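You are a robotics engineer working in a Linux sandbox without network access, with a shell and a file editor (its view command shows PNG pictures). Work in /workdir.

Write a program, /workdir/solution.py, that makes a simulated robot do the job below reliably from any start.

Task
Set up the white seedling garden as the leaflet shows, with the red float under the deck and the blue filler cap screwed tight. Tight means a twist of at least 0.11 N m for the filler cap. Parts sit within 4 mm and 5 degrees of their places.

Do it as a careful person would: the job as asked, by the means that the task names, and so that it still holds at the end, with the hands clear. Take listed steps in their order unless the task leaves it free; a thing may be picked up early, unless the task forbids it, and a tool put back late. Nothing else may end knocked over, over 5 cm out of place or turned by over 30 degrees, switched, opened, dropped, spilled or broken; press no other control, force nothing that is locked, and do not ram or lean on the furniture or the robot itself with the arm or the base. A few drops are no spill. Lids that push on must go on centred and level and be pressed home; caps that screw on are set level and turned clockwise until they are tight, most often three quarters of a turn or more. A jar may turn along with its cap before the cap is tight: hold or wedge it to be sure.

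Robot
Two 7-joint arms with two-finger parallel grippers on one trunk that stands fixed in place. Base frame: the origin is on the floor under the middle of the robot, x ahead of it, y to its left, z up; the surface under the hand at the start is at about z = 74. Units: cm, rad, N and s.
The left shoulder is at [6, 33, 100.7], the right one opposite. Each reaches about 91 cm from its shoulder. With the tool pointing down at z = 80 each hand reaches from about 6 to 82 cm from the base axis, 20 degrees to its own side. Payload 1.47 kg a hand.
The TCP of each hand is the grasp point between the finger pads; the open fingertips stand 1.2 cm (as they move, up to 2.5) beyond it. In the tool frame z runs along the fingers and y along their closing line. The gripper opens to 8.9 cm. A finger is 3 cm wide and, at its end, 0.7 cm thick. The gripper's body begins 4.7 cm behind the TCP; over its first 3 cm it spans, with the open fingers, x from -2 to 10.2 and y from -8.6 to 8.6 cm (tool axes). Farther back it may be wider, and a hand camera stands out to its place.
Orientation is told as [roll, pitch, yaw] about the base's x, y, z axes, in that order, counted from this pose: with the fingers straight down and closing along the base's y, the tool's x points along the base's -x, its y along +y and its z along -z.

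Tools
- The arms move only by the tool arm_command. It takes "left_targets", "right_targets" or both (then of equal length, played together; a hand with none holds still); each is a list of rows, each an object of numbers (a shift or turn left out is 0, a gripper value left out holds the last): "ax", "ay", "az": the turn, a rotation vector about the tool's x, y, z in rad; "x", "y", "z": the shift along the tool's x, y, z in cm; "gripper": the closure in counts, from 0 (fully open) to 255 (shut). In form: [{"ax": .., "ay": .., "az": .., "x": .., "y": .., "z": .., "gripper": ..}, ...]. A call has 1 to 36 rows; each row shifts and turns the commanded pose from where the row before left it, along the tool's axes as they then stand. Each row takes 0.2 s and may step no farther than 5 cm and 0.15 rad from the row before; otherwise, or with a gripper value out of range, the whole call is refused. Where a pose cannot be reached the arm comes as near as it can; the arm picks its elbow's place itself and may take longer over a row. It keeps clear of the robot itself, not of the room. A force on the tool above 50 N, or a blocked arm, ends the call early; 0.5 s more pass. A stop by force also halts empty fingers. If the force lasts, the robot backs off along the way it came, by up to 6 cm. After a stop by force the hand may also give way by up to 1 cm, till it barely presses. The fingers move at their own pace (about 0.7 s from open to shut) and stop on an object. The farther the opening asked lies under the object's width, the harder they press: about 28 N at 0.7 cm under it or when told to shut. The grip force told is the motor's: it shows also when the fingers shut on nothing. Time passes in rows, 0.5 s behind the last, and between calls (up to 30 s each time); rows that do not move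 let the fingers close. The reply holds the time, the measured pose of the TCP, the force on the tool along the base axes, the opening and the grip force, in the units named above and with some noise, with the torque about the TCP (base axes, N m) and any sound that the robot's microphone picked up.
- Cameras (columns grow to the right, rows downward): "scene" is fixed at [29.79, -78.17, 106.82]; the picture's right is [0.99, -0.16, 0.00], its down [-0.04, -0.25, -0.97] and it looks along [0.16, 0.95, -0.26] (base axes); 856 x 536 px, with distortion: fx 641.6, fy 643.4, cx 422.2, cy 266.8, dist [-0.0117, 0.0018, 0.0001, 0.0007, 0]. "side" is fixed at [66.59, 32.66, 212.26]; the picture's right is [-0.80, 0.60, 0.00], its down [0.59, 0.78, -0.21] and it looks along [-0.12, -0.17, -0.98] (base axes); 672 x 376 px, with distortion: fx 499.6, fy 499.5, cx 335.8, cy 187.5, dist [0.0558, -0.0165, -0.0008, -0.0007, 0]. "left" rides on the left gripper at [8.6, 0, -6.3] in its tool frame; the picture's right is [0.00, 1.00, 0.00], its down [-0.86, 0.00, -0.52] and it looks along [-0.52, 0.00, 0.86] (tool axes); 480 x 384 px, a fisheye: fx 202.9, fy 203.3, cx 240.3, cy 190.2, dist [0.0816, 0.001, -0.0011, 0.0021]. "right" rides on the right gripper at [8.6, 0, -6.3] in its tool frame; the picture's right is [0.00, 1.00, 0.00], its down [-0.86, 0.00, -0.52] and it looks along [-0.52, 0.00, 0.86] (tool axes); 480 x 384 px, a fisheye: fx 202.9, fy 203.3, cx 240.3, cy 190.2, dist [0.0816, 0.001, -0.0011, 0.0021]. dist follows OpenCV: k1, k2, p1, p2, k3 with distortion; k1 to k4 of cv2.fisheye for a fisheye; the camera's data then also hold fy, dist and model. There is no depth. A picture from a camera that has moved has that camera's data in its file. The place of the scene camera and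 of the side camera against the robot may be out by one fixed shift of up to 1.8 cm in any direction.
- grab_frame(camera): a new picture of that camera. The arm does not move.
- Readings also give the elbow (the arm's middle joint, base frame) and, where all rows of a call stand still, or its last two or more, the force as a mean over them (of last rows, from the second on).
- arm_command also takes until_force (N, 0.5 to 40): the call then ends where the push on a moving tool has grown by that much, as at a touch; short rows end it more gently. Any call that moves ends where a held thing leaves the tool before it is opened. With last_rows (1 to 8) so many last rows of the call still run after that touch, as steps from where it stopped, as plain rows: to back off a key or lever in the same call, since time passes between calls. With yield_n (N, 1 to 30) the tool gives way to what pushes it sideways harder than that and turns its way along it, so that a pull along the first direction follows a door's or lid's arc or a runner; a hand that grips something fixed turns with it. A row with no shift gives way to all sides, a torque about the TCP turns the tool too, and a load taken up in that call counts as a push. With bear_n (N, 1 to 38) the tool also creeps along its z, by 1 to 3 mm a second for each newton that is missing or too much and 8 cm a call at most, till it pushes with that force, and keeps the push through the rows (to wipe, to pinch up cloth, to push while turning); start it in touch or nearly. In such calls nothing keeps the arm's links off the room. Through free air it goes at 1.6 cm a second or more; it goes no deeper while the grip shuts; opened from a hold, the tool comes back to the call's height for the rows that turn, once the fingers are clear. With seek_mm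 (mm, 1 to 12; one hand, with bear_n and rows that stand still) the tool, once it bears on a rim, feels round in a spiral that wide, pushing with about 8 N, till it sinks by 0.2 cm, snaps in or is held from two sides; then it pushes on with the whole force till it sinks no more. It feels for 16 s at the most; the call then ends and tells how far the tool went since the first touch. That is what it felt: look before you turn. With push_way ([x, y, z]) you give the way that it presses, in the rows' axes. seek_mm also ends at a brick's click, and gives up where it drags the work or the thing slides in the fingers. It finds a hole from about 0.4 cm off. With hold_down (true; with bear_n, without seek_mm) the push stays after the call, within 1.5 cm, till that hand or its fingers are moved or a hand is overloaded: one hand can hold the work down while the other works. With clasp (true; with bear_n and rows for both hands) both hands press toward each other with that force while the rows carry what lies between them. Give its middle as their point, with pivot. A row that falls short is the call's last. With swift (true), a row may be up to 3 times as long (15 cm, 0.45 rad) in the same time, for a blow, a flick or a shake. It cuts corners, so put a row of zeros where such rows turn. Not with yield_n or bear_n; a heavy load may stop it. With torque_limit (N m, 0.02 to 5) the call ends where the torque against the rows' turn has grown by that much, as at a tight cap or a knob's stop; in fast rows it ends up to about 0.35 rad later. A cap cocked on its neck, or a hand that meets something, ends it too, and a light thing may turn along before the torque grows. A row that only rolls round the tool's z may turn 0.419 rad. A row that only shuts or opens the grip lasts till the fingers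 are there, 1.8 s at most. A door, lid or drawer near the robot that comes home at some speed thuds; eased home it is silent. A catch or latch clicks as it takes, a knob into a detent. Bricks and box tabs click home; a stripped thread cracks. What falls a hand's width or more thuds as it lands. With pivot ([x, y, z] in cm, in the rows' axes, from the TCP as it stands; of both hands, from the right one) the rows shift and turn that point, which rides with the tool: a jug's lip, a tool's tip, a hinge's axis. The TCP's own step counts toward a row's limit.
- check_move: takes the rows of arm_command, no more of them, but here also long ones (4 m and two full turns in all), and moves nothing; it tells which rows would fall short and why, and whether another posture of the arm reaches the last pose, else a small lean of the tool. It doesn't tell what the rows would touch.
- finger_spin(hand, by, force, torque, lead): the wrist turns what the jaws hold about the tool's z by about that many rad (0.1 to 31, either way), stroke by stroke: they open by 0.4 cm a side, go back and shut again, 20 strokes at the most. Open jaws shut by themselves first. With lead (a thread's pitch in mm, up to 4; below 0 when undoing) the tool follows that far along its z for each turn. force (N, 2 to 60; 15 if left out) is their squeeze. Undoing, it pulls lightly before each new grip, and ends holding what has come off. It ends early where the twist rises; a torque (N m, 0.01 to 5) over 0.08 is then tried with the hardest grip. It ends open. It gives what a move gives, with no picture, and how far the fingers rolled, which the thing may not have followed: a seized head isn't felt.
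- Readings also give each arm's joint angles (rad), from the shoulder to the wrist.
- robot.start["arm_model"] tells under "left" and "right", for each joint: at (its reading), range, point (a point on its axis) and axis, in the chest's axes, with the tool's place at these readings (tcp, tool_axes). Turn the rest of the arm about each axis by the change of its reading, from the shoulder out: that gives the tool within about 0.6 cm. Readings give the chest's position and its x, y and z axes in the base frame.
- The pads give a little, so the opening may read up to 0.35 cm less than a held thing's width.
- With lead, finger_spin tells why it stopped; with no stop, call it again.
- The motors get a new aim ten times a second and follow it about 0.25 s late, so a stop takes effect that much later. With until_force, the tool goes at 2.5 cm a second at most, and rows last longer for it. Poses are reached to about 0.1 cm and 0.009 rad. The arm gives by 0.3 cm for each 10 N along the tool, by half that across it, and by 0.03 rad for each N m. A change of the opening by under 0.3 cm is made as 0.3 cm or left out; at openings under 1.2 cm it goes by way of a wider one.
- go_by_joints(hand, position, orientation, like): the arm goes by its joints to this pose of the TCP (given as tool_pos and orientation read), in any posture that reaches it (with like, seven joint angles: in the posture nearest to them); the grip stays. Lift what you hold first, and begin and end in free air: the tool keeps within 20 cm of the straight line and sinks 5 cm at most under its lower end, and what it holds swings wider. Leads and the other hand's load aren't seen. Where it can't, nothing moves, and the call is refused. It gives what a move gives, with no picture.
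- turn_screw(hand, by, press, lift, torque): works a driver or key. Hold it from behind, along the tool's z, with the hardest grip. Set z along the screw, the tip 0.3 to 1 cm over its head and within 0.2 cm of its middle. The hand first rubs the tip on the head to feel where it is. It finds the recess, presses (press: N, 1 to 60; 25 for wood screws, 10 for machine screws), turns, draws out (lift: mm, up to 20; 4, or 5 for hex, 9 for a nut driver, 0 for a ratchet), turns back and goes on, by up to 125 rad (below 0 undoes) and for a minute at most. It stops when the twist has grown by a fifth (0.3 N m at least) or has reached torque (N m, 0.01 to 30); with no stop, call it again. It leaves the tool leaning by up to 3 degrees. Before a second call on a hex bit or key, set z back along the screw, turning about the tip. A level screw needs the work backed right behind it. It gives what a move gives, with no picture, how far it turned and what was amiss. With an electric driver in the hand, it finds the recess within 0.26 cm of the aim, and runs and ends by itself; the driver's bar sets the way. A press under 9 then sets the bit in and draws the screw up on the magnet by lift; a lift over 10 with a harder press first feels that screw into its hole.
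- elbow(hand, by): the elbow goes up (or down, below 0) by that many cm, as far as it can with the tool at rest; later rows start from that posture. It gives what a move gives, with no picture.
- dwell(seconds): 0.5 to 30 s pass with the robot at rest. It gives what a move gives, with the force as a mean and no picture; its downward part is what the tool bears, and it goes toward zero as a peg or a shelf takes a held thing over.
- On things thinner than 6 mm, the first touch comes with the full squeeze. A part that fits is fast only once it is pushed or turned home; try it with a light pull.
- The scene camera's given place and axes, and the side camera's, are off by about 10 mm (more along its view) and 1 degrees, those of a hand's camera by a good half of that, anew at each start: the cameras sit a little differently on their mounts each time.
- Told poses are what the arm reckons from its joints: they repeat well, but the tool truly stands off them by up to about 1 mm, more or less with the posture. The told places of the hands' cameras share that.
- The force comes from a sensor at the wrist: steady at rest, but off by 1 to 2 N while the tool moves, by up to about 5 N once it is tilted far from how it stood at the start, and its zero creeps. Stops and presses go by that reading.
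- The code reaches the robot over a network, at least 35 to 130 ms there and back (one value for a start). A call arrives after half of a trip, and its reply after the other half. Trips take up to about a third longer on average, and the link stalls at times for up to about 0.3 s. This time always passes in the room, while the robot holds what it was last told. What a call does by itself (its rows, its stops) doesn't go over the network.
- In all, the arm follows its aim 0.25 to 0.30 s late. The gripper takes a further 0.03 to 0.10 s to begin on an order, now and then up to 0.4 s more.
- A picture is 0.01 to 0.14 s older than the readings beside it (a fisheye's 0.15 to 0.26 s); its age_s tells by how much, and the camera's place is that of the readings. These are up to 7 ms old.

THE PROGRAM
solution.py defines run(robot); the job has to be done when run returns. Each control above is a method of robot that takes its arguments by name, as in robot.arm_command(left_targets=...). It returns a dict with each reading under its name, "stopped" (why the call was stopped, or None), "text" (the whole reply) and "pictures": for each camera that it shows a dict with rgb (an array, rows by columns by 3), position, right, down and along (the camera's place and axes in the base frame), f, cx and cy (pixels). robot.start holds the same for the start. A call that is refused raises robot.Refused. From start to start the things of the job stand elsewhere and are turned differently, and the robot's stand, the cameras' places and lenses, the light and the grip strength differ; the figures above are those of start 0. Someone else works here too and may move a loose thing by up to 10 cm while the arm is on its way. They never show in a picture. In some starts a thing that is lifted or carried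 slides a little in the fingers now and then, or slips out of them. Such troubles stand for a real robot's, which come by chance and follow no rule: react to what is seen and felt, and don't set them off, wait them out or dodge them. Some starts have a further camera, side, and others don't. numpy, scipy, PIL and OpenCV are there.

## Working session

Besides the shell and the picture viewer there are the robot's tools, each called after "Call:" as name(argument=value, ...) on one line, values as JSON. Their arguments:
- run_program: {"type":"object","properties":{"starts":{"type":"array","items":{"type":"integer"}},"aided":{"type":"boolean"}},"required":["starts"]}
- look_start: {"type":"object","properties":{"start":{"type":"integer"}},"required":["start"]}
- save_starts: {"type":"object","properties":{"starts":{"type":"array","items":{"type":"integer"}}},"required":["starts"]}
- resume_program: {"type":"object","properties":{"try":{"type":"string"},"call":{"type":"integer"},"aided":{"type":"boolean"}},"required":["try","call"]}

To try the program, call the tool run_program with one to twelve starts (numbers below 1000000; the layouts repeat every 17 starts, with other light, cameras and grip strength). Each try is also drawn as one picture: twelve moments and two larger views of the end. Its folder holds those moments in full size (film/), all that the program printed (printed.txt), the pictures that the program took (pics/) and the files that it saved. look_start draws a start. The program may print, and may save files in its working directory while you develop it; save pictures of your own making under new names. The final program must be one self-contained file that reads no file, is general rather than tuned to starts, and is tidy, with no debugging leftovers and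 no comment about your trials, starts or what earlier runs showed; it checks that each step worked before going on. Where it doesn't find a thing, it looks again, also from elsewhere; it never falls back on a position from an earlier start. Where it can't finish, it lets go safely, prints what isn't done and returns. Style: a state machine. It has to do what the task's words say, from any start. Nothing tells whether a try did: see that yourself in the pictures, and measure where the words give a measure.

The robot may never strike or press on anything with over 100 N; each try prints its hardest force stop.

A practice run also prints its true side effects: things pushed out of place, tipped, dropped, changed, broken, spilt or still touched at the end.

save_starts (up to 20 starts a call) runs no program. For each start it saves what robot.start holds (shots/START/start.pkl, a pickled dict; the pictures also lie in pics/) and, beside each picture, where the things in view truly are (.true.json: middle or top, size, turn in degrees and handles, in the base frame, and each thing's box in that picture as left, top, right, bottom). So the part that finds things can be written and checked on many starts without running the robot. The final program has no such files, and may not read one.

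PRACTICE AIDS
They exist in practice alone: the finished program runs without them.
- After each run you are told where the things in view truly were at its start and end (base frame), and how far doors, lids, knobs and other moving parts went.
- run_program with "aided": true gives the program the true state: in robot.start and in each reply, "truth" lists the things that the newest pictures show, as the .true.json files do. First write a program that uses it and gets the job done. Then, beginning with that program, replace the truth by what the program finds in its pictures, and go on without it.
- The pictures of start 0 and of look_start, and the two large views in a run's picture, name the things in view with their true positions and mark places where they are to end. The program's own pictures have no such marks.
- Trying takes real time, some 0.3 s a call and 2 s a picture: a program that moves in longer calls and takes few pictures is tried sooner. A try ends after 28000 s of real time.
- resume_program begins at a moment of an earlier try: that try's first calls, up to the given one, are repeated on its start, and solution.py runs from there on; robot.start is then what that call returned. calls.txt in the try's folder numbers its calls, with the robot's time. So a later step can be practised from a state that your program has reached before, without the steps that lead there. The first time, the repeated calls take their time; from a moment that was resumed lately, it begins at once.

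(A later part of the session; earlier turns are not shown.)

```bash
cd /workdir && cat src/f_sight.py src/h_room.py
```

```text
# ---------------------------------------------------------------- seeing

CELL = 0.5
GRID = np.stack(np.meshgrid(np.arange(15, 105, CELL), np.arange(-75, 75, CELL), indexing="ij"), -1)
DRAWS = np.random.default_rng(0).uniform(-2, 2, (1500, 12))


class Match(namedtuple("Match", "frame hits count correction spread")):
    """A fitted pose, at which so many hits were found of a count of points that should show."""

    @property
    def share(self):
        return self.hits / (self.count + 3)

    @property
    def weight(self):
        """What speaks for the pose, less what speaks against it."""
        return self.hits - 0.4 * self.count


def tint(colours):
    red, green, blue = np.moveaxis(np.log(np.maximum(colours, 0) + 6), -1, 0)
    return np.stack([red - green, green - blue, 0.1 * (red + green + blue)], axis=-1)


class View:
    """A picture from a hand's fisheye camera."""

    def __init__(self, hand, picture):
        self.hand, self.tool = hand, hand.frame
        axes = np.transpose([picture["right"], picture["down"], picture["along"]])
        self.told = pose(picture["position"], turn(turn_of(axes)))
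        self.focus = np.array([picture["f"], picture["fy"]])
        self.centre = np.array([picture["cx"], picture["cy"]])
        self.lens = np.r_[picture["dist"][::-1], 1.0]
        self.colours = cv2.GaussianBlur(picture["rgb"].astype(np.float32), (0, 0), 0.6)
        self.free = np.zeros(self.colours.shape[:2], np.uint8)
        cv2.circle(self.free, self.centre.astype(int), 228, 1, -1)
        self.free[:6] = self.free[325:] = 0
        fingers = finger_beads(hand.opening)
        centres = carry(hand.frame, fingers[:, :3])
        sizes = self.focus[0] * (fingers[:, 3] + hand.doubt) / norm(centres - self.camera[:3, 3])
        for pixel, size in zip(self.project(centres), sizes):
            cv2.circle(self.free, pixel.astype(int), int(1.15 * size), 0, -1)

    @property
    def camera(self):
        return self.told @ self.hand.correction

    def carried(self):
        """The same picture as if it had been taken from where the hand is now."""
        view = copy(self)
        view.told = self.hand.frame @ inverse(self.tool) @ self.told
        return view

    def project(self, points, camera=None):
        camera = self.camera if camera is None else camera
        local = (points - camera[:3, 3]) @ camera[:3, :3]
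        angle = np.arctan2(norm(local[..., :2]), local[..., 2])
        bent = angle * np.polyval(self.lens, angle ** 2)
        return self.centre + self.focus * unit(local[..., :2]) * bent[..., None]

    def sample(self, pixels):
        return cv2.remap(self.colours, pixels.astype(np.float32), None, cv2.INTER_CUBIC)

    def shows(self, points, scenery):
        """Which points are in the picture and hidden neither by the hand nor by the scenery."""
        pixels = np.clip(self.project(points), 0, np.subtract(self.free.shape[::-1], 1)).astype(int)
        shown = self.free[pixels[..., 1], pixels[..., 0]] > 0
        if scenery and shown.any():
            shown[shown] = ~scenery.hide(self.camera[:3, 3], points[shown])
        return shown

    def tints(self, points, scenery=None):
        """The tints seen at a table of points, and which of the points show."""
        return tint(self.sample(self.project(points))) - self.hand.wood, self.shows(points, scenery)

    def plan(self, grid, z, scenery=None):
        return self.tints(np.dstack([grid, np.full(grid.shape[:2], z)]), scenery)

    def edge_profiles(self, points, tangents, outward, looks, reach):
        """Scan across expected edges, in half pixels: their normals, where edges are, how sure."""
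        pixels = self.project(points)
        along = unit(self.project(points + 0.01 * tangents) - pixels)
        normals = along[:, ::-1] * (1, -1)
        leaving = np.sum(normals * (self.project(points + 0.01 * outward) - pixels), axis=1)
        normals *= np.where(leaving < 0, -1, 1)[:, None]
        steps = np.arange(-2 * reach - 4, 2 * reach + 5) / 2
        lines = pixels[:, None] + steps[:, None] * normals[:, None]
        profile = sum(self.sample(lines + k * along[:, None]) for k in (-1, 0, 1)) / 3
        contrast = norm(profile[:, 2:] - profile[:, :-2])
        before, peak, after = contrast[:, 2:-4], contrast[:, 3:-3], contrast[:, 4:-2]
        tints = tint(profile) - self.hand.wood
        unlike = norm(tints - looks[:, None, :3])
        step = looks[:, 3:4] * (unlike[:, 8:] - unlike[:, :-8])
        step += looks[:, 4:] * norm(tints[:, 8:] - tints[:, :-8])
        sure = np.clip(step / 0.08 - 0.3, 0, 1) * np.clip(peak / 4 - 0.3, 0, 1)
        sure *= ((peak >= before) & (peak > after)) * (0.6 + 0.4 * np.tanh(peak / 15))
        places = steps[4:-4] + 0.25 * (before - after) / np.minimum(before - 2 * peak + after, -1e-6)
        return normals, places, sure


def edge_look(colour):
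    """An edge's inner colour, how much a step to that colour counts and how much any step does."""
    if colour is None:
        return 0, 0, 0, 0, 0.7
    return *COLOURS[colour], 1, 2.0 * (colour == "clear")


def opaque(solids):
    return Bodies([solid for solid in solids if solid.colour != "clear"] + [block(1, 1, 0, 1)])


def visible_edges(thing, view, scenery, alone):
    """Points, tangents, outward ways and looks of the edges that a view should show."""
    rows = []
    for part in [thing] if alone else [thing] + thing.riders:
        frame = part.frame
        eye = carry(inverse(frame), view.camera[:3, 3])
        for edges in part.kind.edges:
            points, tangents, outward = edges.seen_from(eye)
            row = np.c_[carry(frame, points), tangents @ frame[:3, :3].T, outward @ frame[:3, :3].T,
                        np.tile(edge_look(edges.colour), (len(points), 1))]
            if part.kind.places == ROUND:
                beyond = 2 * (points + 0.3 * unit(outward)) - eye
                row = row[~opaque(part.kind.solids).hide(eye, beyond)]
            rows.append(row)
    rows = np.vstack(rows)
    return np.hsplit(rows[view.shows(rows[:, :3], scenery)], (3, 6, 9))


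def scan(thing, views, others, pivot, spread, widest, alone):
    """Edge profiles in all views, with how each point would shift for each unknown.

    Edges close to the camera get a blur above one, as they magnify the shape's own errors.
    """
    scenery = opaque(others + thing.solids())
    found = []
    for view in views:
        points, *rest = visible_edges(thing, view, scenery, alone)
        if len(points) < 8:
            continue
        normals, places, sure = view.edge_profiles(points, *rest, widest)
        pixels, slopes = view.project(points), []
        for column in spread.T * 0.01:
            moved = carry(pivot @ nudge(column[:6]) @ inverse(pivot), points)
            shifted = view.project(moved, view.camera @ nudge(column[6:]))
            slopes.append(np.sum((shifted - pixels) * normals, axis=1) / 0.01)
        blur = np.maximum(1, 13 / norm(points - view.camera[:3, 3]))
        found.append((np.transpose(slopes), places, sure, blur[:, None]))
    return [np.vstack(column) for column in zip(*found)]


def vote(slopes, sure):
    """The values of the unknowns, out of many drawn, that bring most points near an edge."""
    some = slice(None, None, 1 + len(slopes) // 400)
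    slopes, best = slopes[some], np.zeros(slopes.shape[1])
    for scale, width in ((1.0, 3.0), (0.25, 1.5)):
        heat = ndimage.grey_dilation(sure[some], structure=-0.3 * (np.arange(-6, 7)[None] / width) ** 2)
        heat = np.pad(np.maximum(heat, 0), ((0, 0), (1, 1)))
        draws = np.vstack([best, best + scale * DRAWS[:, :len(best)]])
        index = np.clip(np.rint(2 * draws @ slopes.T) + heat.shape[1] // 2, 0, heat.shape[1] - 1)
        scores = heat[np.arange(len(slopes)), index.astype(int)].mean(axis=1)
        best = draws[np.argmax(scores - 0.004 * np.sum(draws ** 2, axis=1))]
    return best


def credit(thing, views, others):
    """How far the views bear a thing out by its kind's tell, from 0 to 1."""
    tell, passed = thing.kind.tell, [True] * 2
    for view in views:
        sights = unit(carry(inverse(thing.frame), view.camera[:3, 3]) - tell.points)
        tints, shown = view.tints(carry(thing.frame, tell.points)[None], opaque(others))
        passed.extend(tell.test(tints[0, shown[0] & (np.sum(sights * tell.normals, axis=1) > 0.35)]))
    return np.interp(np.mean(passed), (tell.low, tell.high), (0, 1))


def fit(thing, views, others, spread, pivot=None, alone=False):
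    """Fit the edges of a thing, and of its riders, to the views. Nothing is changed.

    spread tells how far the thing may be off: six amounts for shifts and turns in the pivot
    frame, or a matrix whose columns also hold six for the camera's mount. others are solids
    that may hide it.
    """
    if np.ndim(spread) == 1:
        spread = np.eye(12, 6)[:, np.flatnonzero(spread)] * np.extract(spread, spread)
    pivot = thing.frame if pivot is None else pivot
    frame, hand = thing.frame, views[0].hand
    correction, total = hand.correction, np.zeros(spread.shape[1])
    match = Match(frame, 0.0, 0, correction, spread)
    for round_ in range(3):
        scanned = scan(thing, views, others, pivot, spread, 4 if round_ else 24, alone)
        if not scanned:
            break
        slopes, places, sure, blur = scanned
        change = np.zeros_like(total) if round_ else vote(slopes, sure)
        slopes, places = slopes / blur, places / blur
        for width in (2.0, 1.5, 1.0, 0.8):
            misses = places - (slopes @ change)[:, None]
            nearest = np.argmax(sure * np.exp(-0.5 * (misses / (1.5 * width)) ** 2), axis=1)[:, None]
            miss, trust = (np.take_along_axis(a, nearest, 1)[:, 0] for a in (misses, sure))
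            weights = trust / (1 + (miss / width) ** 2) ** 2
            firmness = slopes.T @ (slopes * weights[:, None]) + np.eye(len(total))
            change += np.linalg.solve(firmness, slopes.T @ (weights * miss) - total - change)
        total += change
        shift = spread @ total
        thing.frame = pivot @ nudge(shift[:6]) @ inverse(pivot) @ frame
        hand.correction = correction @ nudge(shift[6:])
        hits = np.minimum(trust / 0.5, 1) * np.exp(-0.5 * miss ** 2)
        match = Match(thing.frame, hits.sum(), len(hits), hand.correction,
                      spread @ np.linalg.cholesky(np.linalg.inv(firmness)))
    if thing.kind.tell:
        match = match._replace(hits=match.hits * credit(thing, views, others))
    thing.frame, hand.correction = frame, correction
    return match


def likeness(views, grid, z, colour, scenery):
    """How much each point of a level grid looks like the colour, over all views that show it."""
    total, count = 0.0, 0.3
    for view in views:
        tints, shown = view.plan(grid, z, scenery)
        like = 1 - norm(tints - COLOURS[colour]) / norm(np.array(COLOURS[colour]))
        total, count = total + shown * np.clip(like, 0, 0.7) / 0.7, count + shown
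    return (total / count).astype(np.float32)


def spot(thing, views, others, rest, area, yaws=None):
    """Frames at which the colours in the views suggest the thing, resting in the given way."""
    (x0, x1), (y0, y1) = area
    rows, columns = (np.flatnonzero((axis >= low) & (axis <= high)) for axis, low, high
                     in ((GRID[:, 0, 0], x0, x1), (GRID[0, :, 1], y0, y1)))
    grid, scenery = GRID[np.ix_(rows, columns)], Bodies(others) if others else None
    marks = placed(rest, [solid for solid in thing.solids(thing.frame) if solid.colour])
    plans = [likeness(views, grid, mark.frame[2, 3], mark.colour, scenery) for mark in marks]
    size = int(max(norm(mark.frame[:2, 3]) + norm(mark.half) for mark in marks) / CELL) + 6
    window = np.stack(np.mgrid[-size:size + 1, -size:size + 1], axis=-1) * CELL
    if yaws is None:
        places = thing.kind.places if rest[2, 2] ** 2 > 0.9 else 1
        yaws = np.arange(0, 2 * np.pi / places, 0.3 if size < 16 or places == ROUND else 0.1)
    scores = np.zeros((len(yaws),) + grid.shape[:2], np.float32)
    for score, yaw in zip(scores, yaws):
        for mark, plan in zip(placed(upright(0, 0, 0, yaw), marks), plans):
            gap = Bodies([mark]).distance(np.dstack([window, np.full(window.shape[:2], mark.frame[2, 3])]))
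            inside, band = gap < 0.2, (gap > 0.5) & (gap < 2.0)
            kernel = (inside / inside.sum() - band / band.sum()) / len(marks)
            score += cv2.filter2D(plan, -1, kernel, borderType=cv2.BORDER_REFLECT)
    near = (np.count_nonzero(yaws < yaws[0] + 1.2), 7, 7)
    peaks = np.argwhere((scores == ndimage.maximum_filter(scores, near, mode="wrap")) & (scores > 0.08))
    peaks = peaks[np.argsort(-scores[tuple(peaks.T)])][:200]
    return [(upright(*grid[i, j], 0, yaws[k]) @ rest, scores[k, i, j]) for k, i, j in peaks]



# ---------------------------------------------------------------- the room as it is known

WALL_BEHIND_EDGE = 3.0
STANDING = pose((0, 0, TABLE))
FOUND, FAINT = 0.4, 0.3
# How far a part may be off in the fingers: if it has kept its place, if it is long, if it has slid.
HELD = np.array([0.08, 0.04, 0.08, 0.003, 0.015, 0.003])
HELD_LONG = np.array([0.08, 0.06, 0.15, 0.015, 0.03, 0.006])
SLID = np.array([0.5, 0.0, 0.5, 0.0, 0.11, 0.0])
# Room kept free for tall things until they have been found.
UNSURVEYED = [block(200, 300, 0, TABLE + 20, x=125), block(200, 300, 0, TABLE + 28, x=168)]


def standing(doubt):
    """The spread of a thing that stands where it is thought to, give or take the doubt."""
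    return np.array([doubt, doubt, 0, 0, 0, 0.06 * doubt])


def loose(kind, doubt):
    """The spread, in its own axes, of a thing that may be off in every way."""
    swing = doubt / max(norm(beads(kind.solids)[:, :3].std(axis=0)), 2) / 2
    return np.array([doubt, doubt, doubt, swing, swing, swing * (kind.places < ROUND)])


def with_mount(shift, share=1.0):
    """The spread of a standing thing's place together with that of a camera's mount."""
    return np.diag([shift, shift, 0, 0, 0, 0.06 * shift] + [0.4 * share] * 3
                   + [0.01 * share] * 3)[:, [0, 1, 5, 6, 7, 8, 9, 10, 11]]


def is_at(thing, frame):
    """Whether the thing has the given place, or one that looks the same."""
    yaw = yaw_of(inverse(frame) @ thing.frame)
    alike = yaw - wrap(yaw, 2 * np.pi / thing.kind.places) * (thing.kind.places < ROUND)
    moved = carry(frame @ upright(0, 0, 0, alike) @ inverse(thing.frame), thing.outline)
    return norm(moved - thing.outline).max() < 0.6


def fit_from(frames, thing, views, others, spread, pivot=None):
    """The best match of a thing that is fitted from each of the frames. Nothing is changed."""
    believed, matches = thing.frame, []
    for thing.frame in frames:
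        about = pose(thing.middle, thing.frame[:3, :3]) if pivot is None else pivot
        matches.append(fit(thing, views, others, spread, about))
    thing.frame = believed
    return max(matches, key=lambda match: match.weight)


class Room:
    """The robot, its latest readings and the things that it has found or misses."""

    def __init__(self, robot):
        self.robot, self.readings = robot, robot.start
        self.left, self.right = self.hands = [Hand(self, side) for side in HANDS]
        self.things, self.missing, self.unknown = [], {}, UNSURVEYED
        self.tank = self.top = None
        views = [View(hand, robot.start["pictures"][hand.side]) for hand in self.hands]
        for view in views:
            tints, shown = view.plan(GRID[50:130:2, 50:240:2], TABLE)
            wooden = shown & (norm(tints[..., :2] - (0.27, 0.38)) < 0.2)
            view.hand.wood = np.median(tints[wooden], axis=0)
        self.first_views = views
        self.find_table(views[:1])

    def call(self, control, **arguments):
        """Use one of the robot's controls; tells why it was stopped, if it was."""
        self.readings = getattr(self.robot, control)(**arguments)
        return self.readings["stopped"]

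    def scenery(self, but=()):
        """The solids of all known things but the given ones."""
        return [solid for thing in self.things if thing not in but
                for solid in placed(thing.frame, thing.kind.solids)]

    def obstacles(self, hand, but=(), later=False):
        """All that a hand and its load must keep clear of, now or once the other is at rest."""
        room = [block(400, 400, 0, TABLE), block(400, 100, 0, 300, y=self.wall + 50), *self.unknown]
        for thing, haunts in self.missing.items():
            more = 10 * bool(thing.riders)
            room += [solid._replace(half=solid.half + (more, more, 0), radius=solid.radius + more)
                     for frame in haunts for solid in placed(frame, thing.solids(thing.frame))]
        other = hand.other.solids(hand.other.home if later else hand.other.joints)
        return room + other + self.scenery([*but, *hand.riders])

    def is_free(self, thing, margin):
        """Whether the thing's core keeps so far from all other things."""
        others = Bodies(self.scenery(thing.group()) + [block(1, 1, 0, 1)])
        return others.distance(beads(thing.solids())[:, :3]).min() > margin

    def find_table(self, views):
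        """Find the table top's extent, where the wood's colour ends; the wall is at its left."""
        wooden = shown = 0
        for view in views:
            tints, seen = view.plan(GRID, TABLE)
            wooden += seen & (norm(tints[..., :2]) < 0.17) & (tints[..., 2] > -0.2)
            shown += seen
        evidence = wooden - 0.4 * shown
        left = 200 + np.argmax(np.cumsum(evidence[60:120, 200:].sum(axis=0)))
        depth = np.cumsum(evidence[:, left - 40:left - 4].sum(axis=1))
        front, back = np.argmin(depth[:80]), np.argmax(depth)
        self.top = np.array([GRID[[front, back], 0, 0], GRID[0, [0, left], 1]])

    @property
    def wall(self):
        return self.top[1, 1] + WALL_BEHIND_EDGE

    def floors(self):
        """The heights and areas of the places that a part may lie on: the table and the tank."""
        floors = [(TABLE, self.top + (2, -2))]
        if self.tank in self.things:
            covered = any(rider.kind is DECK for rider in self.tank.riders)
            reach = np.abs(self.tank.frame[:2, :2]) @ (15, 5.5)
            floors.append((TABLE + (LEDGE + PLATE if covered else FLOOR),
                           self.tank.frame[:2, 3:] + np.outer(reach, (-1, 1))))
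        return floors

    def look(self, point, distance, bearings=(-1, 0, 1), slant=0.55, ahead=None):
        """Pictures of a point from several sides, by the nearest free hand that can take them."""
        views = []
        hands = sorted(self.hands, key=lambda hand: norm(hand.frame[:3, 3] - point))
        for farther, hand in product((0, 12), hands):
            if len(views) < 2 and not hand.riders:
                if not hand.other.riders:
                    hand.other.rest()
                middle = np.arctan2(*(point - hand.arm.shoulder)[1::-1]) if ahead is None else ahead
                views += hand.look_round(point, distance + farther, middle + np.array(bearings), slant)
        return views

    # Measuring what is where it should be

    def refit(self, thing, views, doubt):
        """Measure where a thing is, first with what it stands on; what isn't there is missed."""
        root = thing.root()
        for each, spread in [(root, standing(doubt))] + [(thing, standing(0.1))] * (thing is not root):
            others, pivot = self.scenery(each.group()), pose(each.middle)
            match = fit(each, views, others, spread, pivot, alone=each is not root)
            if match.share > FOUND:
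                each.frame = match.frame
            latest = fit(each, views[-1:], others, standing(0.05), pivot)
            if latest.share < FAINT and latest.count > 20:
                self.miss(each)
                raise Setback(f"the {each.name} isn't where it was")

    def is_seated(self, part, views):
        """Whether the views show the part at its seat rather than anywhere near it."""
        others, pivot = self.scenery(part.group()), pose(part.middle, part.frame[:3, :3])
        seated, best = (fit(part, views, others, loose(part.kind, doubt), pivot, alone=True)
                        for doubt in (0.06, 0.5))
        share = max(seated.share, best.share * is_at(part, best.frame))
        return share > max(part.kind.least, best.share - 0.15)

    def orient(self, thing, views, spread):
        """Settle which way round a nearly symmetrical thing stands."""
        frames = thing.frame, thing.frame @ upright(0, 0, 0, np.pi)
        thing.frame = fit_from(frames, thing, views, self.scenery([thing]), spread).frame

    def calibrate(self, hand, deck, views, deck_doubt, mount_doubt=1.0):
        """Find how the hand's camera truly sits, from views of the deck from several sides."""
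        views = [view for view in views if view.hand is hand]
        spread = with_mount(deck_doubt, mount_doubt)
        for batch in [[view] for view in views] + [views]:
            if batch is views:
                spread = with_mount(0.1, 0.3)
            match = fit(deck, batch, self.scenery([deck]), spread)
            if match.share > 0.6:
                deck.frame, hand.correction, spread = match.frame, match.correction, match.spread
        if match.share < 0.6:
            raise Setback(f"the {hand.side} camera's pictures of the deck don't agree")
        hand.doubt = 0.2

    # Finding what isn't

    def miss(self, thing, *haunts):
        """Take a thing out of the room, and note the frames at which it may yet be."""
        thing.mount(None)
        self.things = [other for other in self.things if other not in thing.group()]
        self.missing[thing] = haunts or [thing.frame]

    def take_stock(self, views):
        """Miss the loose parts that the views should show and don't."""
        for thing in self.things:
            if thing.kind.grips and not thing.base:
                match = fit(thing, views, self.scenery([thing]), standing(0.2), pose(thing.middle))
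                if match.count > 60 and match.share < FAINT:
                    self.miss(thing)

    def find(self, thing, views, area, rest=STANDING, yaws=None, tries=5):
        """Ratings and frames of the places where a thing like this one seems to rest."""
        others, believed, found = self.scenery(thing.group()), thing.frame, []
        doubt = 0.5 if thing.kind.places == ROUND else 1.0
        turns = thing.kind.places < ROUND or rest[2, 2] ** 2 < 0.9
        spread = np.array([doubt, doubt, 0, 0, 0, 0.08 * turns])
        for thing.frame, score in spot(thing, views, others, rest, area, yaws):
            if tries and self.is_free(thing, -0.05):
                match, tries = fit(thing, views, others, spread, pose(thing.middle)), tries - 1
                if match.share > FOUND and match.hits > 20:
                    found.append((match.share * score ** 0.3, match.frame))
        thing.frame = believed
        return sorted(found, key=lambda pair: -pair[0])

    def add(self, make, views, count=1, area=None, **options):
        """Find so many things of a sort standing on the table; tells those that weren't found."""
        wanted = [make() for _ in range(count)]
        area = self.top + (2, -2) if area is None else area
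        for _, frame in self.find(make(), views, area, tries=6 + 2 * count, **options):
            if wanted:
                wanted[0].frame = frame
                if self.is_free(wanted[0], 0.2):
                    self.things += wanted.pop(0).group()
        return wanted

    def pin_down(self, thing, views):
        """Measure how a thing lies about where it is thought to be; tells whether it is there."""
        kind, others = thing.kind, self.scenery(thing.group())
        floor = min((floor for floor, _ in self.floors()), key=lambda floor: abs(floor - thing.floor))
        centre, rests = carry(inverse(thing.frame), thing.middle), []
        for lean in {0, *kind.leans}:
            for yaw in np.arange(0, 6, 0.5 if 0 < lean < INVERTED else 6 if kind.places == ROUND else np.pi):
                frame = upright(0, 0, 0, yaw_of(thing.frame) + yaw) @ resting(kind, lean, floor)
                rests.append(pose((*(thing.middle - carry(frame, centre))[:2], 0)) @ frame)
        level = fit_from(rests, thing, views, others, np.array([0.6, 0.6, 0, 0, 0, 0.13]), pose(thing.middle))
        starts = [raised(frame, height) for frame in (thing.frame, level.frame) for height in (0, 1.2)]
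        free = fit_from(starts, thing, views, others, loose(kind, 0.6))
        match = free if free.share > level.share + 0.1 else level
        thing.frame = match.frame
        return match.share > kind.least + 0.1

    def refind(self, thing, views):
        """Look for a missing thing in the views, and make sure of it from close by."""
        guesses = [guess for floor, area in self.floors() for lean in {0, *thing.kind.leans}
                   for guess in self.find(thing, views, area, resting(thing.kind, lean, floor), tries=3)]
        for frame in self.missing[thing]:
            near = fit_from([frame, raised(frame, 1.2)], thing, views, self.scenery(thing.group()),
                            loose(thing.kind, 0.6))
            guesses += [(near.share, near.frame)] * int(near.share > FOUND)
        tried = []
        for _, thing.frame in sorted(guesses, key=lambda pair: -pair[0]):
            if len(tried) < 2 and all(norm(thing.middle - point) > 3 for point in tried):
                tried.append(thing.middle)
                close = self.look(thing.middle, 42 if thing.riders else 22)
                if self.pin_down(thing, close + views[-3:]) and self.is_free(thing, -0.3):
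                    del self.missing[thing]
                    self.things += thing.group()
                    return
```

```bash
cd /workdir && cat src/g_hand.py src/i_plan.py
```

```text
# ---------------------------------------------------------------- moving a hand

CAMERA_SPOT, CAMERA_LEAN = np.array([8.65, 0.0, -6.3]), 0.544
GRIP_COUNTS = ((0.0, 0.6, 1.2, 2.6, 4.68, 6.81, 8.89), (255, 240, 220, 180, 120, 60, 0))
MOST_ROWS, GIVE, LOOKING_OPENING = 36, 0.06, 8.0
SLANT_CHOICES = np.array([0, -0.25, 0.2])
JOINT_REACH = np.array([1, 1, 1, 1, 0.5, 0.5, 0.2])
CLUTTER = block(200, 300, 0, TABLE + 7.2, x=115)


def rows_between(start, goal, step=4.0):
    """The rows of arm_command that lead straight from one pose to another."""
    spin = turn_of(inverse(start) @ goal)
    shift = start[:3, :3].T @ (goal - start)[:3, 3]
    count = min(int(max(norm(shift) / step, norm(spin) / 0.13)) + 1, MOST_ROWS)
    values = [np.r_[turn(-spin * k / count) @ shift, spin] / count for k in range(count)]
    return [dict(zip(("x", "y", "z", "ax", "ay", "az"), row.tolist())) for row in values]


class Hand:
    """One arm with its gripper and camera."""

    def __init__(self, room, side):
        self.room, self.side, self.riders = room, side, []
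        self.arm = Arm(room.readings, side)
        self.home, self.aim = self.joints, self.frame
        self.correction, self.doubt, self.wood = np.eye(4), 0.8, np.zeros(3)

    def reading(self, name):
        return np.array(self.room.readings[f"{self.side}_{name}"], float)

    @property
    def other(self):
        return self.room.hands[self.side == "left"]

    @property
    def frame(self):
        rotation = Rotation.from_euler("xyz", self.reading("orientation")).as_matrix()
        return pose(self.reading("tool_pos"), rotation @ TOOL_DOWN)

    @property
    def joints(self):
        return self.reading("joint angles")

    @property
    def opening(self):
        return float(self.reading("gripper_width"))

    @property
    def grips(self):
        """Whether the fingers press on something."""
        return self.opening > 0.15 and self.reading("grip_force") > 5

    def beads(self, opening=None):
        return np.vstack([PALM_BEADS, finger_beads(self.opening if opening is None else opening)])

    def solids(self, joints):
        centres, radii = self.arm.spheres(joints[None], self.beads()[::2])
        return [peg(r, z - r, z + r, x, y) for (x, y, z), r in zip(centres[0], radii)]

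    # Planning

    def gaps(self, joints, obstacles, spheres):
        """How far each sphere of the arm and hand keeps from the obstacles, in each posture."""
        centres, radii = self.arm.spheres(joints, spheres)
        gaps = obstacles.distance(centres) - radii
        own = len(self.arm.bulk)
        trunk = Bodies([peg(9, 0, self.arm.shoulder[2] + 6, *self.arm.shoulder[:2])])
        gaps[:, own:] = np.minimum(gaps[:, own:], trunk.distance(centres[:, own:]) - radii[own:])
        return gaps

    def postures(self, strokes, obstacles, spheres):
        """For each stroke, a row of tool poses, the cost and first posture of its best way."""
        strokes, ways = np.asarray(strokes), len(ELBOW_OFFSETS)
        goals, offsets = np.repeat(strokes, ways, axis=0), np.tile(ELBOW_OFFSETS, len(strokes))
        wrists = goals[..., :3, 3] - 24.7 * goals[..., :3, 2]
        alive = np.flatnonzero((norm(wrists - self.arm.shoulder) < 72.5).all(axis=1))
        costs, first = 0.02 * np.abs(offsets), self.arm.seeds(goals[:, 0])
        joints, own = first[alive], len(self.arm.bulk)
        for k in range(goals.shape[1]):
            if not len(alive):
                break
            joints, good = self.arm.solve(goals[alive, k], joints, None if k else offsets[alive])
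            if not k:
                first[alive] = joints
                costs[alive] += 0.04 * np.abs(joints - self.joints).sum(axis=1)
            gaps = self.gaps(joints, obstacles, spheres)
            cramped = np.maximum(1 - gaps[:, :own].min(axis=1) / 4, 0) ** 2
            cramped += np.maximum(1 - gaps[:, own:].min(axis=1) / 1.0, 0) ** 2
            cramped += np.maximum(1 - self.arm.slack(joints) / 0.5, 0) ** 2
            cramped += np.maximum(1 - np.abs(joints[:, 5]) / 0.4, 0) ** 2
            costs[alive] += 3 * cramped / goals.shape[1]
            good &= gaps.min(axis=1) > 0
            alive, joints = alive[good], joints[good]
        costs[np.setdiff1d(np.arange(len(costs)), alive)] = np.inf
        best = np.argmin(costs.reshape(-1, ways), axis=1) + ways * np.arange(len(strokes))
        return costs[best], first[best]

    def swing_room(self, centre, sense, spheres, obstacles):
        """How far the tool can turn about the upright line through a point, up to half a turn."""
        joints, about = self.joints[None], pose(centre)
        for angle in sense * np.arange(1, 22) * 0.15:
            goal = about @ upright(0, 0, 0, angle) @ inverse(about) @ self.frame
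            joints, good = self.arm.solve(goal[None], joints)
            if not good[0] or self.gaps(joints, obstacles, spheres).min() < 0:
                break
        return angle - sense * 0.15

    def lifted(self, joints):
        """Postures with the tool raised, and drawn in a little where the arm is stretched."""
        tool = self.arm.tools(joints[None])[0]
        inward = (self.arm.shoulder - tool[:3, 3]) * (1, 1, 0)
        inward = unit(inward) * np.clip((norm(inward) - 55) / 40, 0, 0.4)
        found = []
        for height in (4, 8, 13, 19, 26):
            goal = pose(height * (UP + inward * (height > 4))) @ tool
            (joints,), (good,) = self.arm.solve(goal[None], joints[None])
            found += [joints] * bool(good)
        return found

    def detours(self, start, goal):
        """High postures between two others, with the elbow in all its places."""
        middle = self.arm.tools((start + goal)[None] / 2)[0]
        spots = [(*middle[:2, 3], middle[2, 3] + 8), (42, 20 * self.arm.sign, TABLE + 40)]
        tools = np.repeat([pose(spot, middle[:3, :3]) for spot in spots], len(ELBOW_OFFSETS), 0)
        joints, _ = self.arm.solve(tools, self.arm.seeds(tools), np.tile(ELBOW_OFFSETS, 2))
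        joints[:, 6] = (start[6] + goal[6]) / 2
        return joints[self.arm.slack(joints) > 0.12]

    def leg(self, start, goal):
        """Postures from one to another; with a load they keep it level and on a straight line."""
        ends = self.arm.tools(np.array([start, goal]))
        count = int(norm((ends[1] - ends[0])[:3, 3]) / 12 + np.abs(goal - start)[:6].max()) + 1
        shares = np.linspace(0, 1, 1 + (count if self.riders else 1))[:, None]
        joints = start + shares * (goal - start)
        if len(joints) > 2:
            tools, wanted = self.arm.tools(joints), ends[0] + shares[..., None] * (ends[1] - ends[0])
            for tool, between in zip(tools, wanted):
                upward = tool[:3, :3] @ unit(between[2, :3])
                tool[:] = pose(between[:3, 3], turn(np.cross(upward, UP)) @ tool[:3, :3])
            solved, good = self.arm.solve(tools[1:-1], joints[1:-1])
            joints[1:-1][good] = solved[good]
        return joints

    def sweep(self, postures):
        """The postures that the arm passes; None if the tool would stray or sag on the way."""
        passed = []
        for start, goal in zip(postures, postures[1:]):
            shares = np.linspace(0, 1, 4 + int(np.abs(goal - start) @ JOINT_REACH / 0.04))[:, None]
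            passed.append(start + shares * (goal - start))
            path = self.arm.tools(passed[-1])[:, :3, 3]
            if (norm(path - path[0] - shares * (path[-1] - path[0])).max() > 15
                    or path[:, 2].min() < min(path[0, 2], path[-1, 2]) - 3.5):
                return None
        return np.vstack(passed)

    def route(self, goal):
        """The postures to stop at on the way to a goal posture."""
        start, spheres = self.joints, self.beads()
        for load in self.riders:
            spheres = np.vstack([spheres, beads(load.solids(self.frame))])
        solids = self.room.obstacles(self)
        near, wide = Bodies(solids), Bodies(solids + [CLUTTER])
        ends = self.gaps(np.array([start, goal]), near, spheres)
        wanted = np.r_[np.zeros(len(self.arm.bulk)), np.full(len(spheres), 1.2)]
        sides = [[start] + self.lifted(start), [goal] + self.lifted(goal), self.detours(start, goal)]
        nodes = np.vstack(sides)
        side = np.repeat([0, 1, 2], [len(postures) for postures in sides])
        spans = np.abs(nodes[:, None] - nodes) @ JOINT_REACH
        places = self.arm.tools(nodes)[:, :3, 3]
        lengths, last, legs = spans + 0.3, len(sides[0]), {}

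        def passable(a, b):
            legs[a, b] = self.leg(nodes[a], nodes[b])
            joints = self.sweep(legs[a, b])
            short = norm((places[a] - places[b])[:2]) < 4 and spans[a, b] < 0.3
            local = short or side[a] == side[b] < 2
            allowed = np.min([wanted] + [ends[k] - 0.3 for k in {side[a], side[b]} - {2}
                                         if local or {a, b} & {0, last}], axis=0)
            return joints is not None and (self.gaps(joints, near if local else wide, spheres) > allowed).all()

        while True:
            _, before = dijkstra(lengths, indices=last, return_predecessors=True)
            chain = [0]
            while chain[-1] not in (last, -9999):
                chain.append(before[chain[-1]])
            if chain[-1] != last:
                raise Unreachable(f"the {self.side} arm has no clear way")
            for a, b in zip(chain, chain[1:]):
                if (a, b) not in legs and not passable(a, b):
                    lengths[a, b] = lengths[b, a] = np.inf
                    break
            else:
                return np.vstack([legs[pair][1:] for pair in zip(chain, chain[1:])])

    # Acting

    def travel(self, goal):
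        """Go to a posture through free air."""
        for joints in self.route(goal):
            tool = self.arm.tools(joints[None])[0]
            angles = Rotation.from_matrix(tool[:3, :3] @ TOOL_DOWN).as_euler("xyz")
            stopped = self.room.call("go_by_joints", hand=self.side, position=tool[:3, 3].tolist(),
                                     orientation=angles.tolist(), like=joints.tolist())
            self.aim = tool
            if stopped or self.riders and not self.grips:
                raise Setback(f"the {self.side} arm was stopped, or lost its load, on its way")

    def command(self, rows, **options):
        """Play rows; tells why they were cut short, if they were."""
        stopped = self.room.call("arm_command", **{self.side + "_targets": rows}, **options)
        if stopped or "bear_n" in options:
            self.aim = self.frame
        return stopped

    def shift(self, goal, step=4.0, **options):
        """Move the tool straight to a pose."""
        miss = inverse(self.frame) @ self.aim
        start = self.aim if norm(miss[:3, 3]) + 20 * norm(turn_of(miss)) < 0.25 else self.frame
        self.aim = goal
        return self.command(rows_between(start, goal, step), **options)

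    def swing(self, centre, angle, step, **options):
        """Turn the tool about the upright line through a point."""
        count = min(int(abs(angle) / step) + 1, MOST_ROWS)
        row = dict(zip(("ax", "ay", "az"), (self.frame[2, :3] * angle / count).tolist()))
        pivot = carry(inverse(self.frame), centre).tolist()
        self.aim = upright(*centre, angle) @ pose(-centre) @ self.aim
        return self.command([row] * count, pivot=pivot, **options)

    def bearing(self, force):
        """The options that make the tool push straight down with a force."""
        return {"bear_n": force, "push_way": (-self.frame[2, :3]).tolist()}

    def twist(self, centre):
        """The mean torque on the tool about the upright line through a point."""
        self.room.call("dwell", seconds=0.5)
        lever = (self.frame[:3, 3] - centre) / 100
        return (self.reading("torque") + np.cross(lever, self.reading("wrist_force")))[2]

    def press(self, force, **options):
        self.command([{"z": 0.0}] * 4, **self.bearing(force), **options)

    def ease(self):
        """Take the strain of a push off the arm, so that it won't sink when the fingers open."""
        self.command(rows_between(self.frame, raised(self.frame, GIVE * self.reading("wrist_force")[2])))
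        self.aim = self.frame

    def set_opening(self, opening):
        self.command([{"gripper": int(round(np.interp(opening, *GRIP_COUNTS)))}])

    def picture(self):
        self.room.call("dwell", seconds=0.5)
        return View(self, self.room.robot.grab_frame(camera=self.side)["pictures"][self.side])

    def look_at(self, point, distance, bearing, slant):
        """Take a picture of a point, looking along about this bearing and this far off upright."""
        tools = []
        for heading, lean in product(bearing + np.array([0, -0.3, 0.3]), slant + SLANT_CHOICES):
            rotation = turn(heading * UP) @ turn((0, CAMERA_LEAN - lean, 0)) @ TOOL_DOWN
            sight = rotation @ (-np.sin(CAMERA_LEAN), 0, np.cos(CAMERA_LEAN))
            tools.append([pose(point - distance * sight - rotation @ CAMERA_SPOT, rotation)])
        obstacles = Bodies(self.room.obstacles(self) + [CLUTTER])
        costs, joints = self.postures(tools, obstacles, self.beads(FULL_OPENING) + (0, 0, 0, 1.5))
        costs += np.tile(0.2 * np.arange(len(SLANT_CHOICES)), 3)
        if np.isinf(costs.min()):
            raise Unreachable(f"the {self.side} camera can't be brought into place")
        self.travel(joints[np.argmin(costs)])
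        if self.opening < LOOKING_OPENING - 0.3:
            self.set_opening(LOOKING_OPENING)
        return self.picture()

    def look_round(self, point, distance, bearings, slant=0.55):
        """Pictures of a point from each of the bearings that the hand can take."""
        views = []
        for bearing in bearings:
            with suppress(Unreachable):
                views.append(self.look_at(np.array(point), distance, bearing, slant))
        return views

    def rest(self):
        """Go out of the other hand's way."""
        y = min(32, self.room.wall - 22) if self.side == "left" else -46
        if norm(self.frame[:3, 3] - (30, y, 114)) > 2:
            tools = [[upright(30, y, 114, yaw) @ pose(rotation=TOOL_DOWN)] for yaw in range(6)]
            costs, joints = self.postures(tools, Bodies(self.room.obstacles(self)), self.beads())
            self.travel(joints[np.argmin(costs)])
        self.home = self.joints



# ---------------------------------------------------------------- the leaflet's steps

# A part goes to its seat on the part of an earlier step, its base. It comes in from lead above
# the seat. It is pressed home with push, after feeling round by seek if it lands on a rim. Where
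# the fingers don't fit it is let go at drop above the seat, and from up to fall if it has slid.
# A long part hides its base from the hand's camera.
Step = namedtuple("Step", "name kind base seat lead push seek drop fall long",
                  defaults=(0, 0, 0, 0, False))
PLACES = ("at the float's end", "in the middle", "at the cap's end")


def in_holes(kind, z, lead, **options):
    return [Step(f"{kind.name} {place}", kind, "deck", pose((x, HOLE_Y, z)), lead, **options)
            for place, x in zip(PLACES, HOLE_XS)]


STAGES = [
    [Step("float", FLOAT, "tank", pose((STEM_X, HOLE_Y, FLOOR)), 1.7, drop=0.1, fall=1.5)],
    [Step("deck", DECK, "tank", pose((0, 0, LEDGE)), 2.7, push=6, long=True)],
    [Step("filler cap", CAP, "deck", pose((NECK_X, HOLE_Y, 0.65)), 1.6, push=7, seek=4, drop=0.7)],
    in_holes(CUP, PLATE - 3.75, 3.75, drop=0.8, fall=3.0),
    in_holes(PLUG, PLATE - 3.35, 4.6, drop=0.7, fall=6.0),
    in_holes(DOME, PLATE + 0.4, 3.0, push=7, seek=4),
    [Step(kind.name, kind, "deck", upright(x, RAIL_Y, 0.7, np.pi / 2), 1.2, push=5)
     for kind, x in zip(MARKERS, HOLE_XS)],
    [Step(f"post {place}", POST, "tank", pose((x, 0, 3.0)), 3.5, push=8, seek=4)
     for place, x in zip(PLACES[::2], (-SOCKET_X, SOCKET_X))],
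    [Step("lamp bar", BAR, "tank", pose((0, 0, 18.3)), 1.7, push=8, seek=4, long=True)]]


def aside(kind, spot, lean):
    """A step of no stage, that puts a part down on the table so that it can be gripped anew."""
    seat = upright(*spot[:2, 3], 0, yaw_of(spot)) @ resting(kind, lean, TABLE)
    return Step(kind.name, kind, None, seat, 0, drop=0.1, fall=5.0)


# ---------------------------------------------------------------- choosing a grip

# A tool that is tilted about its closing line reaches farther, and can stand a lying part up.
# Above zero the camera is on top.
TILTS = (0.0, 0.15, -0.15, 0.3, -0.3, 0.38, -0.38, 0.45, -0.45, 0.52, 0.6, 0.69, 0.78, 0.9)
RIGHTING_TILTS = (0.0, 0.3, -0.3, 0.6, -0.6, 0.8, 1.0, 1.15)
PICK_RISE, RELEASE_ROOM, TOPPLED, DRAW = 9.0, 0.8, 0.6, 5.0

# hold is the tool's pose in the part's frame. With a slide, the part is only drawn so far.
Plan = namedtuple("Plan", "cost hand grip hold slide", defaults=(None,))
# A straight way down to a part, or a seat, at frame; joints is the posture at its top.
Way = namedtuple("Way", "cost frame joints")


def hold_of(grip, tilt):
    """The tool's pose with the fingers' lowest corner at the grip's point."""
    heading = turn(grip.yaw * UP)
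    rotation = heading @ turn((0, tilt, 0)) @ TOOL_DOWN
    tip = grip.point + heading @ (-0.85 * np.sin(tilt), 0, 1.5 * abs(np.sin(tilt)))
    return pose(tip - fingertip(grip.width) * rotation[:, 2], rotation)


def holds_for(part):
    """The costs, grips and holds with which a part can be taken as it stands or lies."""
    if lean_of(part.frame) < TOPPLED:
        return [(3 * abs(tilt) + grip.cost, grip, hold_of(grip, tilt))
                for tilt in TILTS for grip in part.kind.grips]
    grip, holds = part.kind.grips[0], []
    waist = carry(part.frame, grip.point + 0.8 * UP)
    depth = np.clip(waist[2] - part.floor - 0.25, -0.1, 1.2)
    heading = np.arctan2(part.frame[1, 2], part.frame[0, 2])
    for tilt, yaw in product(RIGHTING_TILTS if depth > 0.1 else [0], (heading, heading + np.pi)):
        hold = inverse(part.frame) @ hold_of(grip._replace(point=waist - depth * UP, yaw=yaw), tilt)
        holds.append((abs(tilt) + 1.5 * np.arccos(np.clip(-hold[2, 2], -1, 1)) ** 2, grip, hold))
    return sorted(holds, key=lambda option: option[0])


def descent(rise):
    return np.outer((1, 0.6, 0.3, 0), rise * UP)


def best_way(hand, frames, hold, path, openings, obstacles):
    """The best of the frames, all alike, at which the hand can follow a path with the hold."""
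    strokes = [[pose(offset) @ frame @ hold for offset in path] for frame in frames]
    spheres = np.vstack([PALM_BEADS] + [finger_beads(opening) for opening in openings])
    costs, joints = hand.postures(strokes, Bodies(obstacles), spheres)
    best = np.argmin(costs)
    return Way(costs[best], frames[best], joints[best])


def spins(count):
    return [upright(0, 0, 0, 2 * np.pi * k / count) for k in range(count)]


def way_to_part(plan, part, obstacles):
    places = part.kind.places if abs(part.frame[2, 2]) > np.cos(TOPPLED) else 1
    path = descent(PICK_RISE)
    if plan.slide is not None:
        path = np.vstack([path, plan.slide / 2, plan.slide + path[::-2]])
    return best_way(plan.hand, [part.frame @ spin for spin in spins(places)], plan.hold, path,
                    (plan.grip.opening, plan.grip.width), obstacles)


def way_to_seat(plan, step, seat, obstacles):
    rise = max(step.lead + 3, step.drop + 2, TABLE + RIM + 3 - seat[2, 3]) - step.drop
    places = step.kind.places if lean_of(seat) < TOPPLED else ROUND
    frames = [pose(seat[:3, 3] + step.drop * UP) @ spin @ pose(rotation=seat[:3, :3])
              for spin in spins(places)]
    return best_way(plan.hand, frames, plan.hold, descent(rise), [plan.grip.width + RELEASE_ROOM],
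                    obstacles)


def plan_for(room, part, step, seat):
    """The hand and hold that serve best both to take the part and to seat it, or None."""
    best = Plan(np.inf, None, None, None)
    obstacles = {hand: room.obstacles(hand, [part], later=True) for hand in room.hands}
    for (cost, grip, hold), hand in product(holds_for(part), room.hands):
        plan = Plan(cost + max(0, -hand.arm.sign * part.frame[1, 3]) / 20, hand, grip, hold)
        if plan.cost + 0.5 < best.cost:
            plan = plan._replace(cost=plan.cost + way_to_part(plan, part, obstacles[hand]).cost)
        if plan.cost + 0.5 < best.cost:
            plan = plan._replace(cost=plan.cost + way_to_seat(plan, step, seat, obstacles[hand]).cost)
            best = min(best, plan, key=lambda plan: plan.cost)
    return best if best.hand else None


def plan_to_draw(room, part, step, seat):
    """A plan to slide a flat part, with the shut fingers on it, to where it can be taken."""
    if part.kind not in (CAP, BAR) or abs(part.frame[2, 2]) < 0.99:
        return None
    start, spheres = part.frame, beads(part.solids())
    others = Bodies(room.scenery([part]) + [block(2 * room.top[0, 0], 400, 0, 300)])
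    top = np.r_[part.middle[:2], part.outline[:, 2].max()]
    for bearing in np.pi + np.array([0, -0.8, 0.8, -1.6, 1.6]):
        slide = DRAW * turn(bearing * UP)[:, 0]
        passed = spheres[:, :3] + np.linspace(0, slide, 8)[:, None]
        gaps = (others.distance(passed) - spheres[:, 3]).min(axis=1)
        part.frame = pose(slide) @ start
        helps = gaps.min() > min(gaps[0], 0.5) - 0.1 and plan_for(room, part, step, seat)
        part.frame, plans = start, []
        for tilt, yaw, hand in product(TILTS if helps else [], range(4), room.hands):
            grip = Grip(top, yaw_of(start) + yaw * np.pi / 2, 0, 0)
            if yaw < 4 / part.kind.places:
                plan = Plan(0, hand, grip, inverse(start) @ hold_of(grip, tilt), slide)
                way = way_to_part(plan, part, room.obstacles(hand, [part], later=True))
                plans += [plan._replace(cost=way.cost + 3 * abs(tilt))] * int(way.cost < np.inf)
        if plans:
            return min(plans, key=lambda plan: plan.cost)
    return None
```

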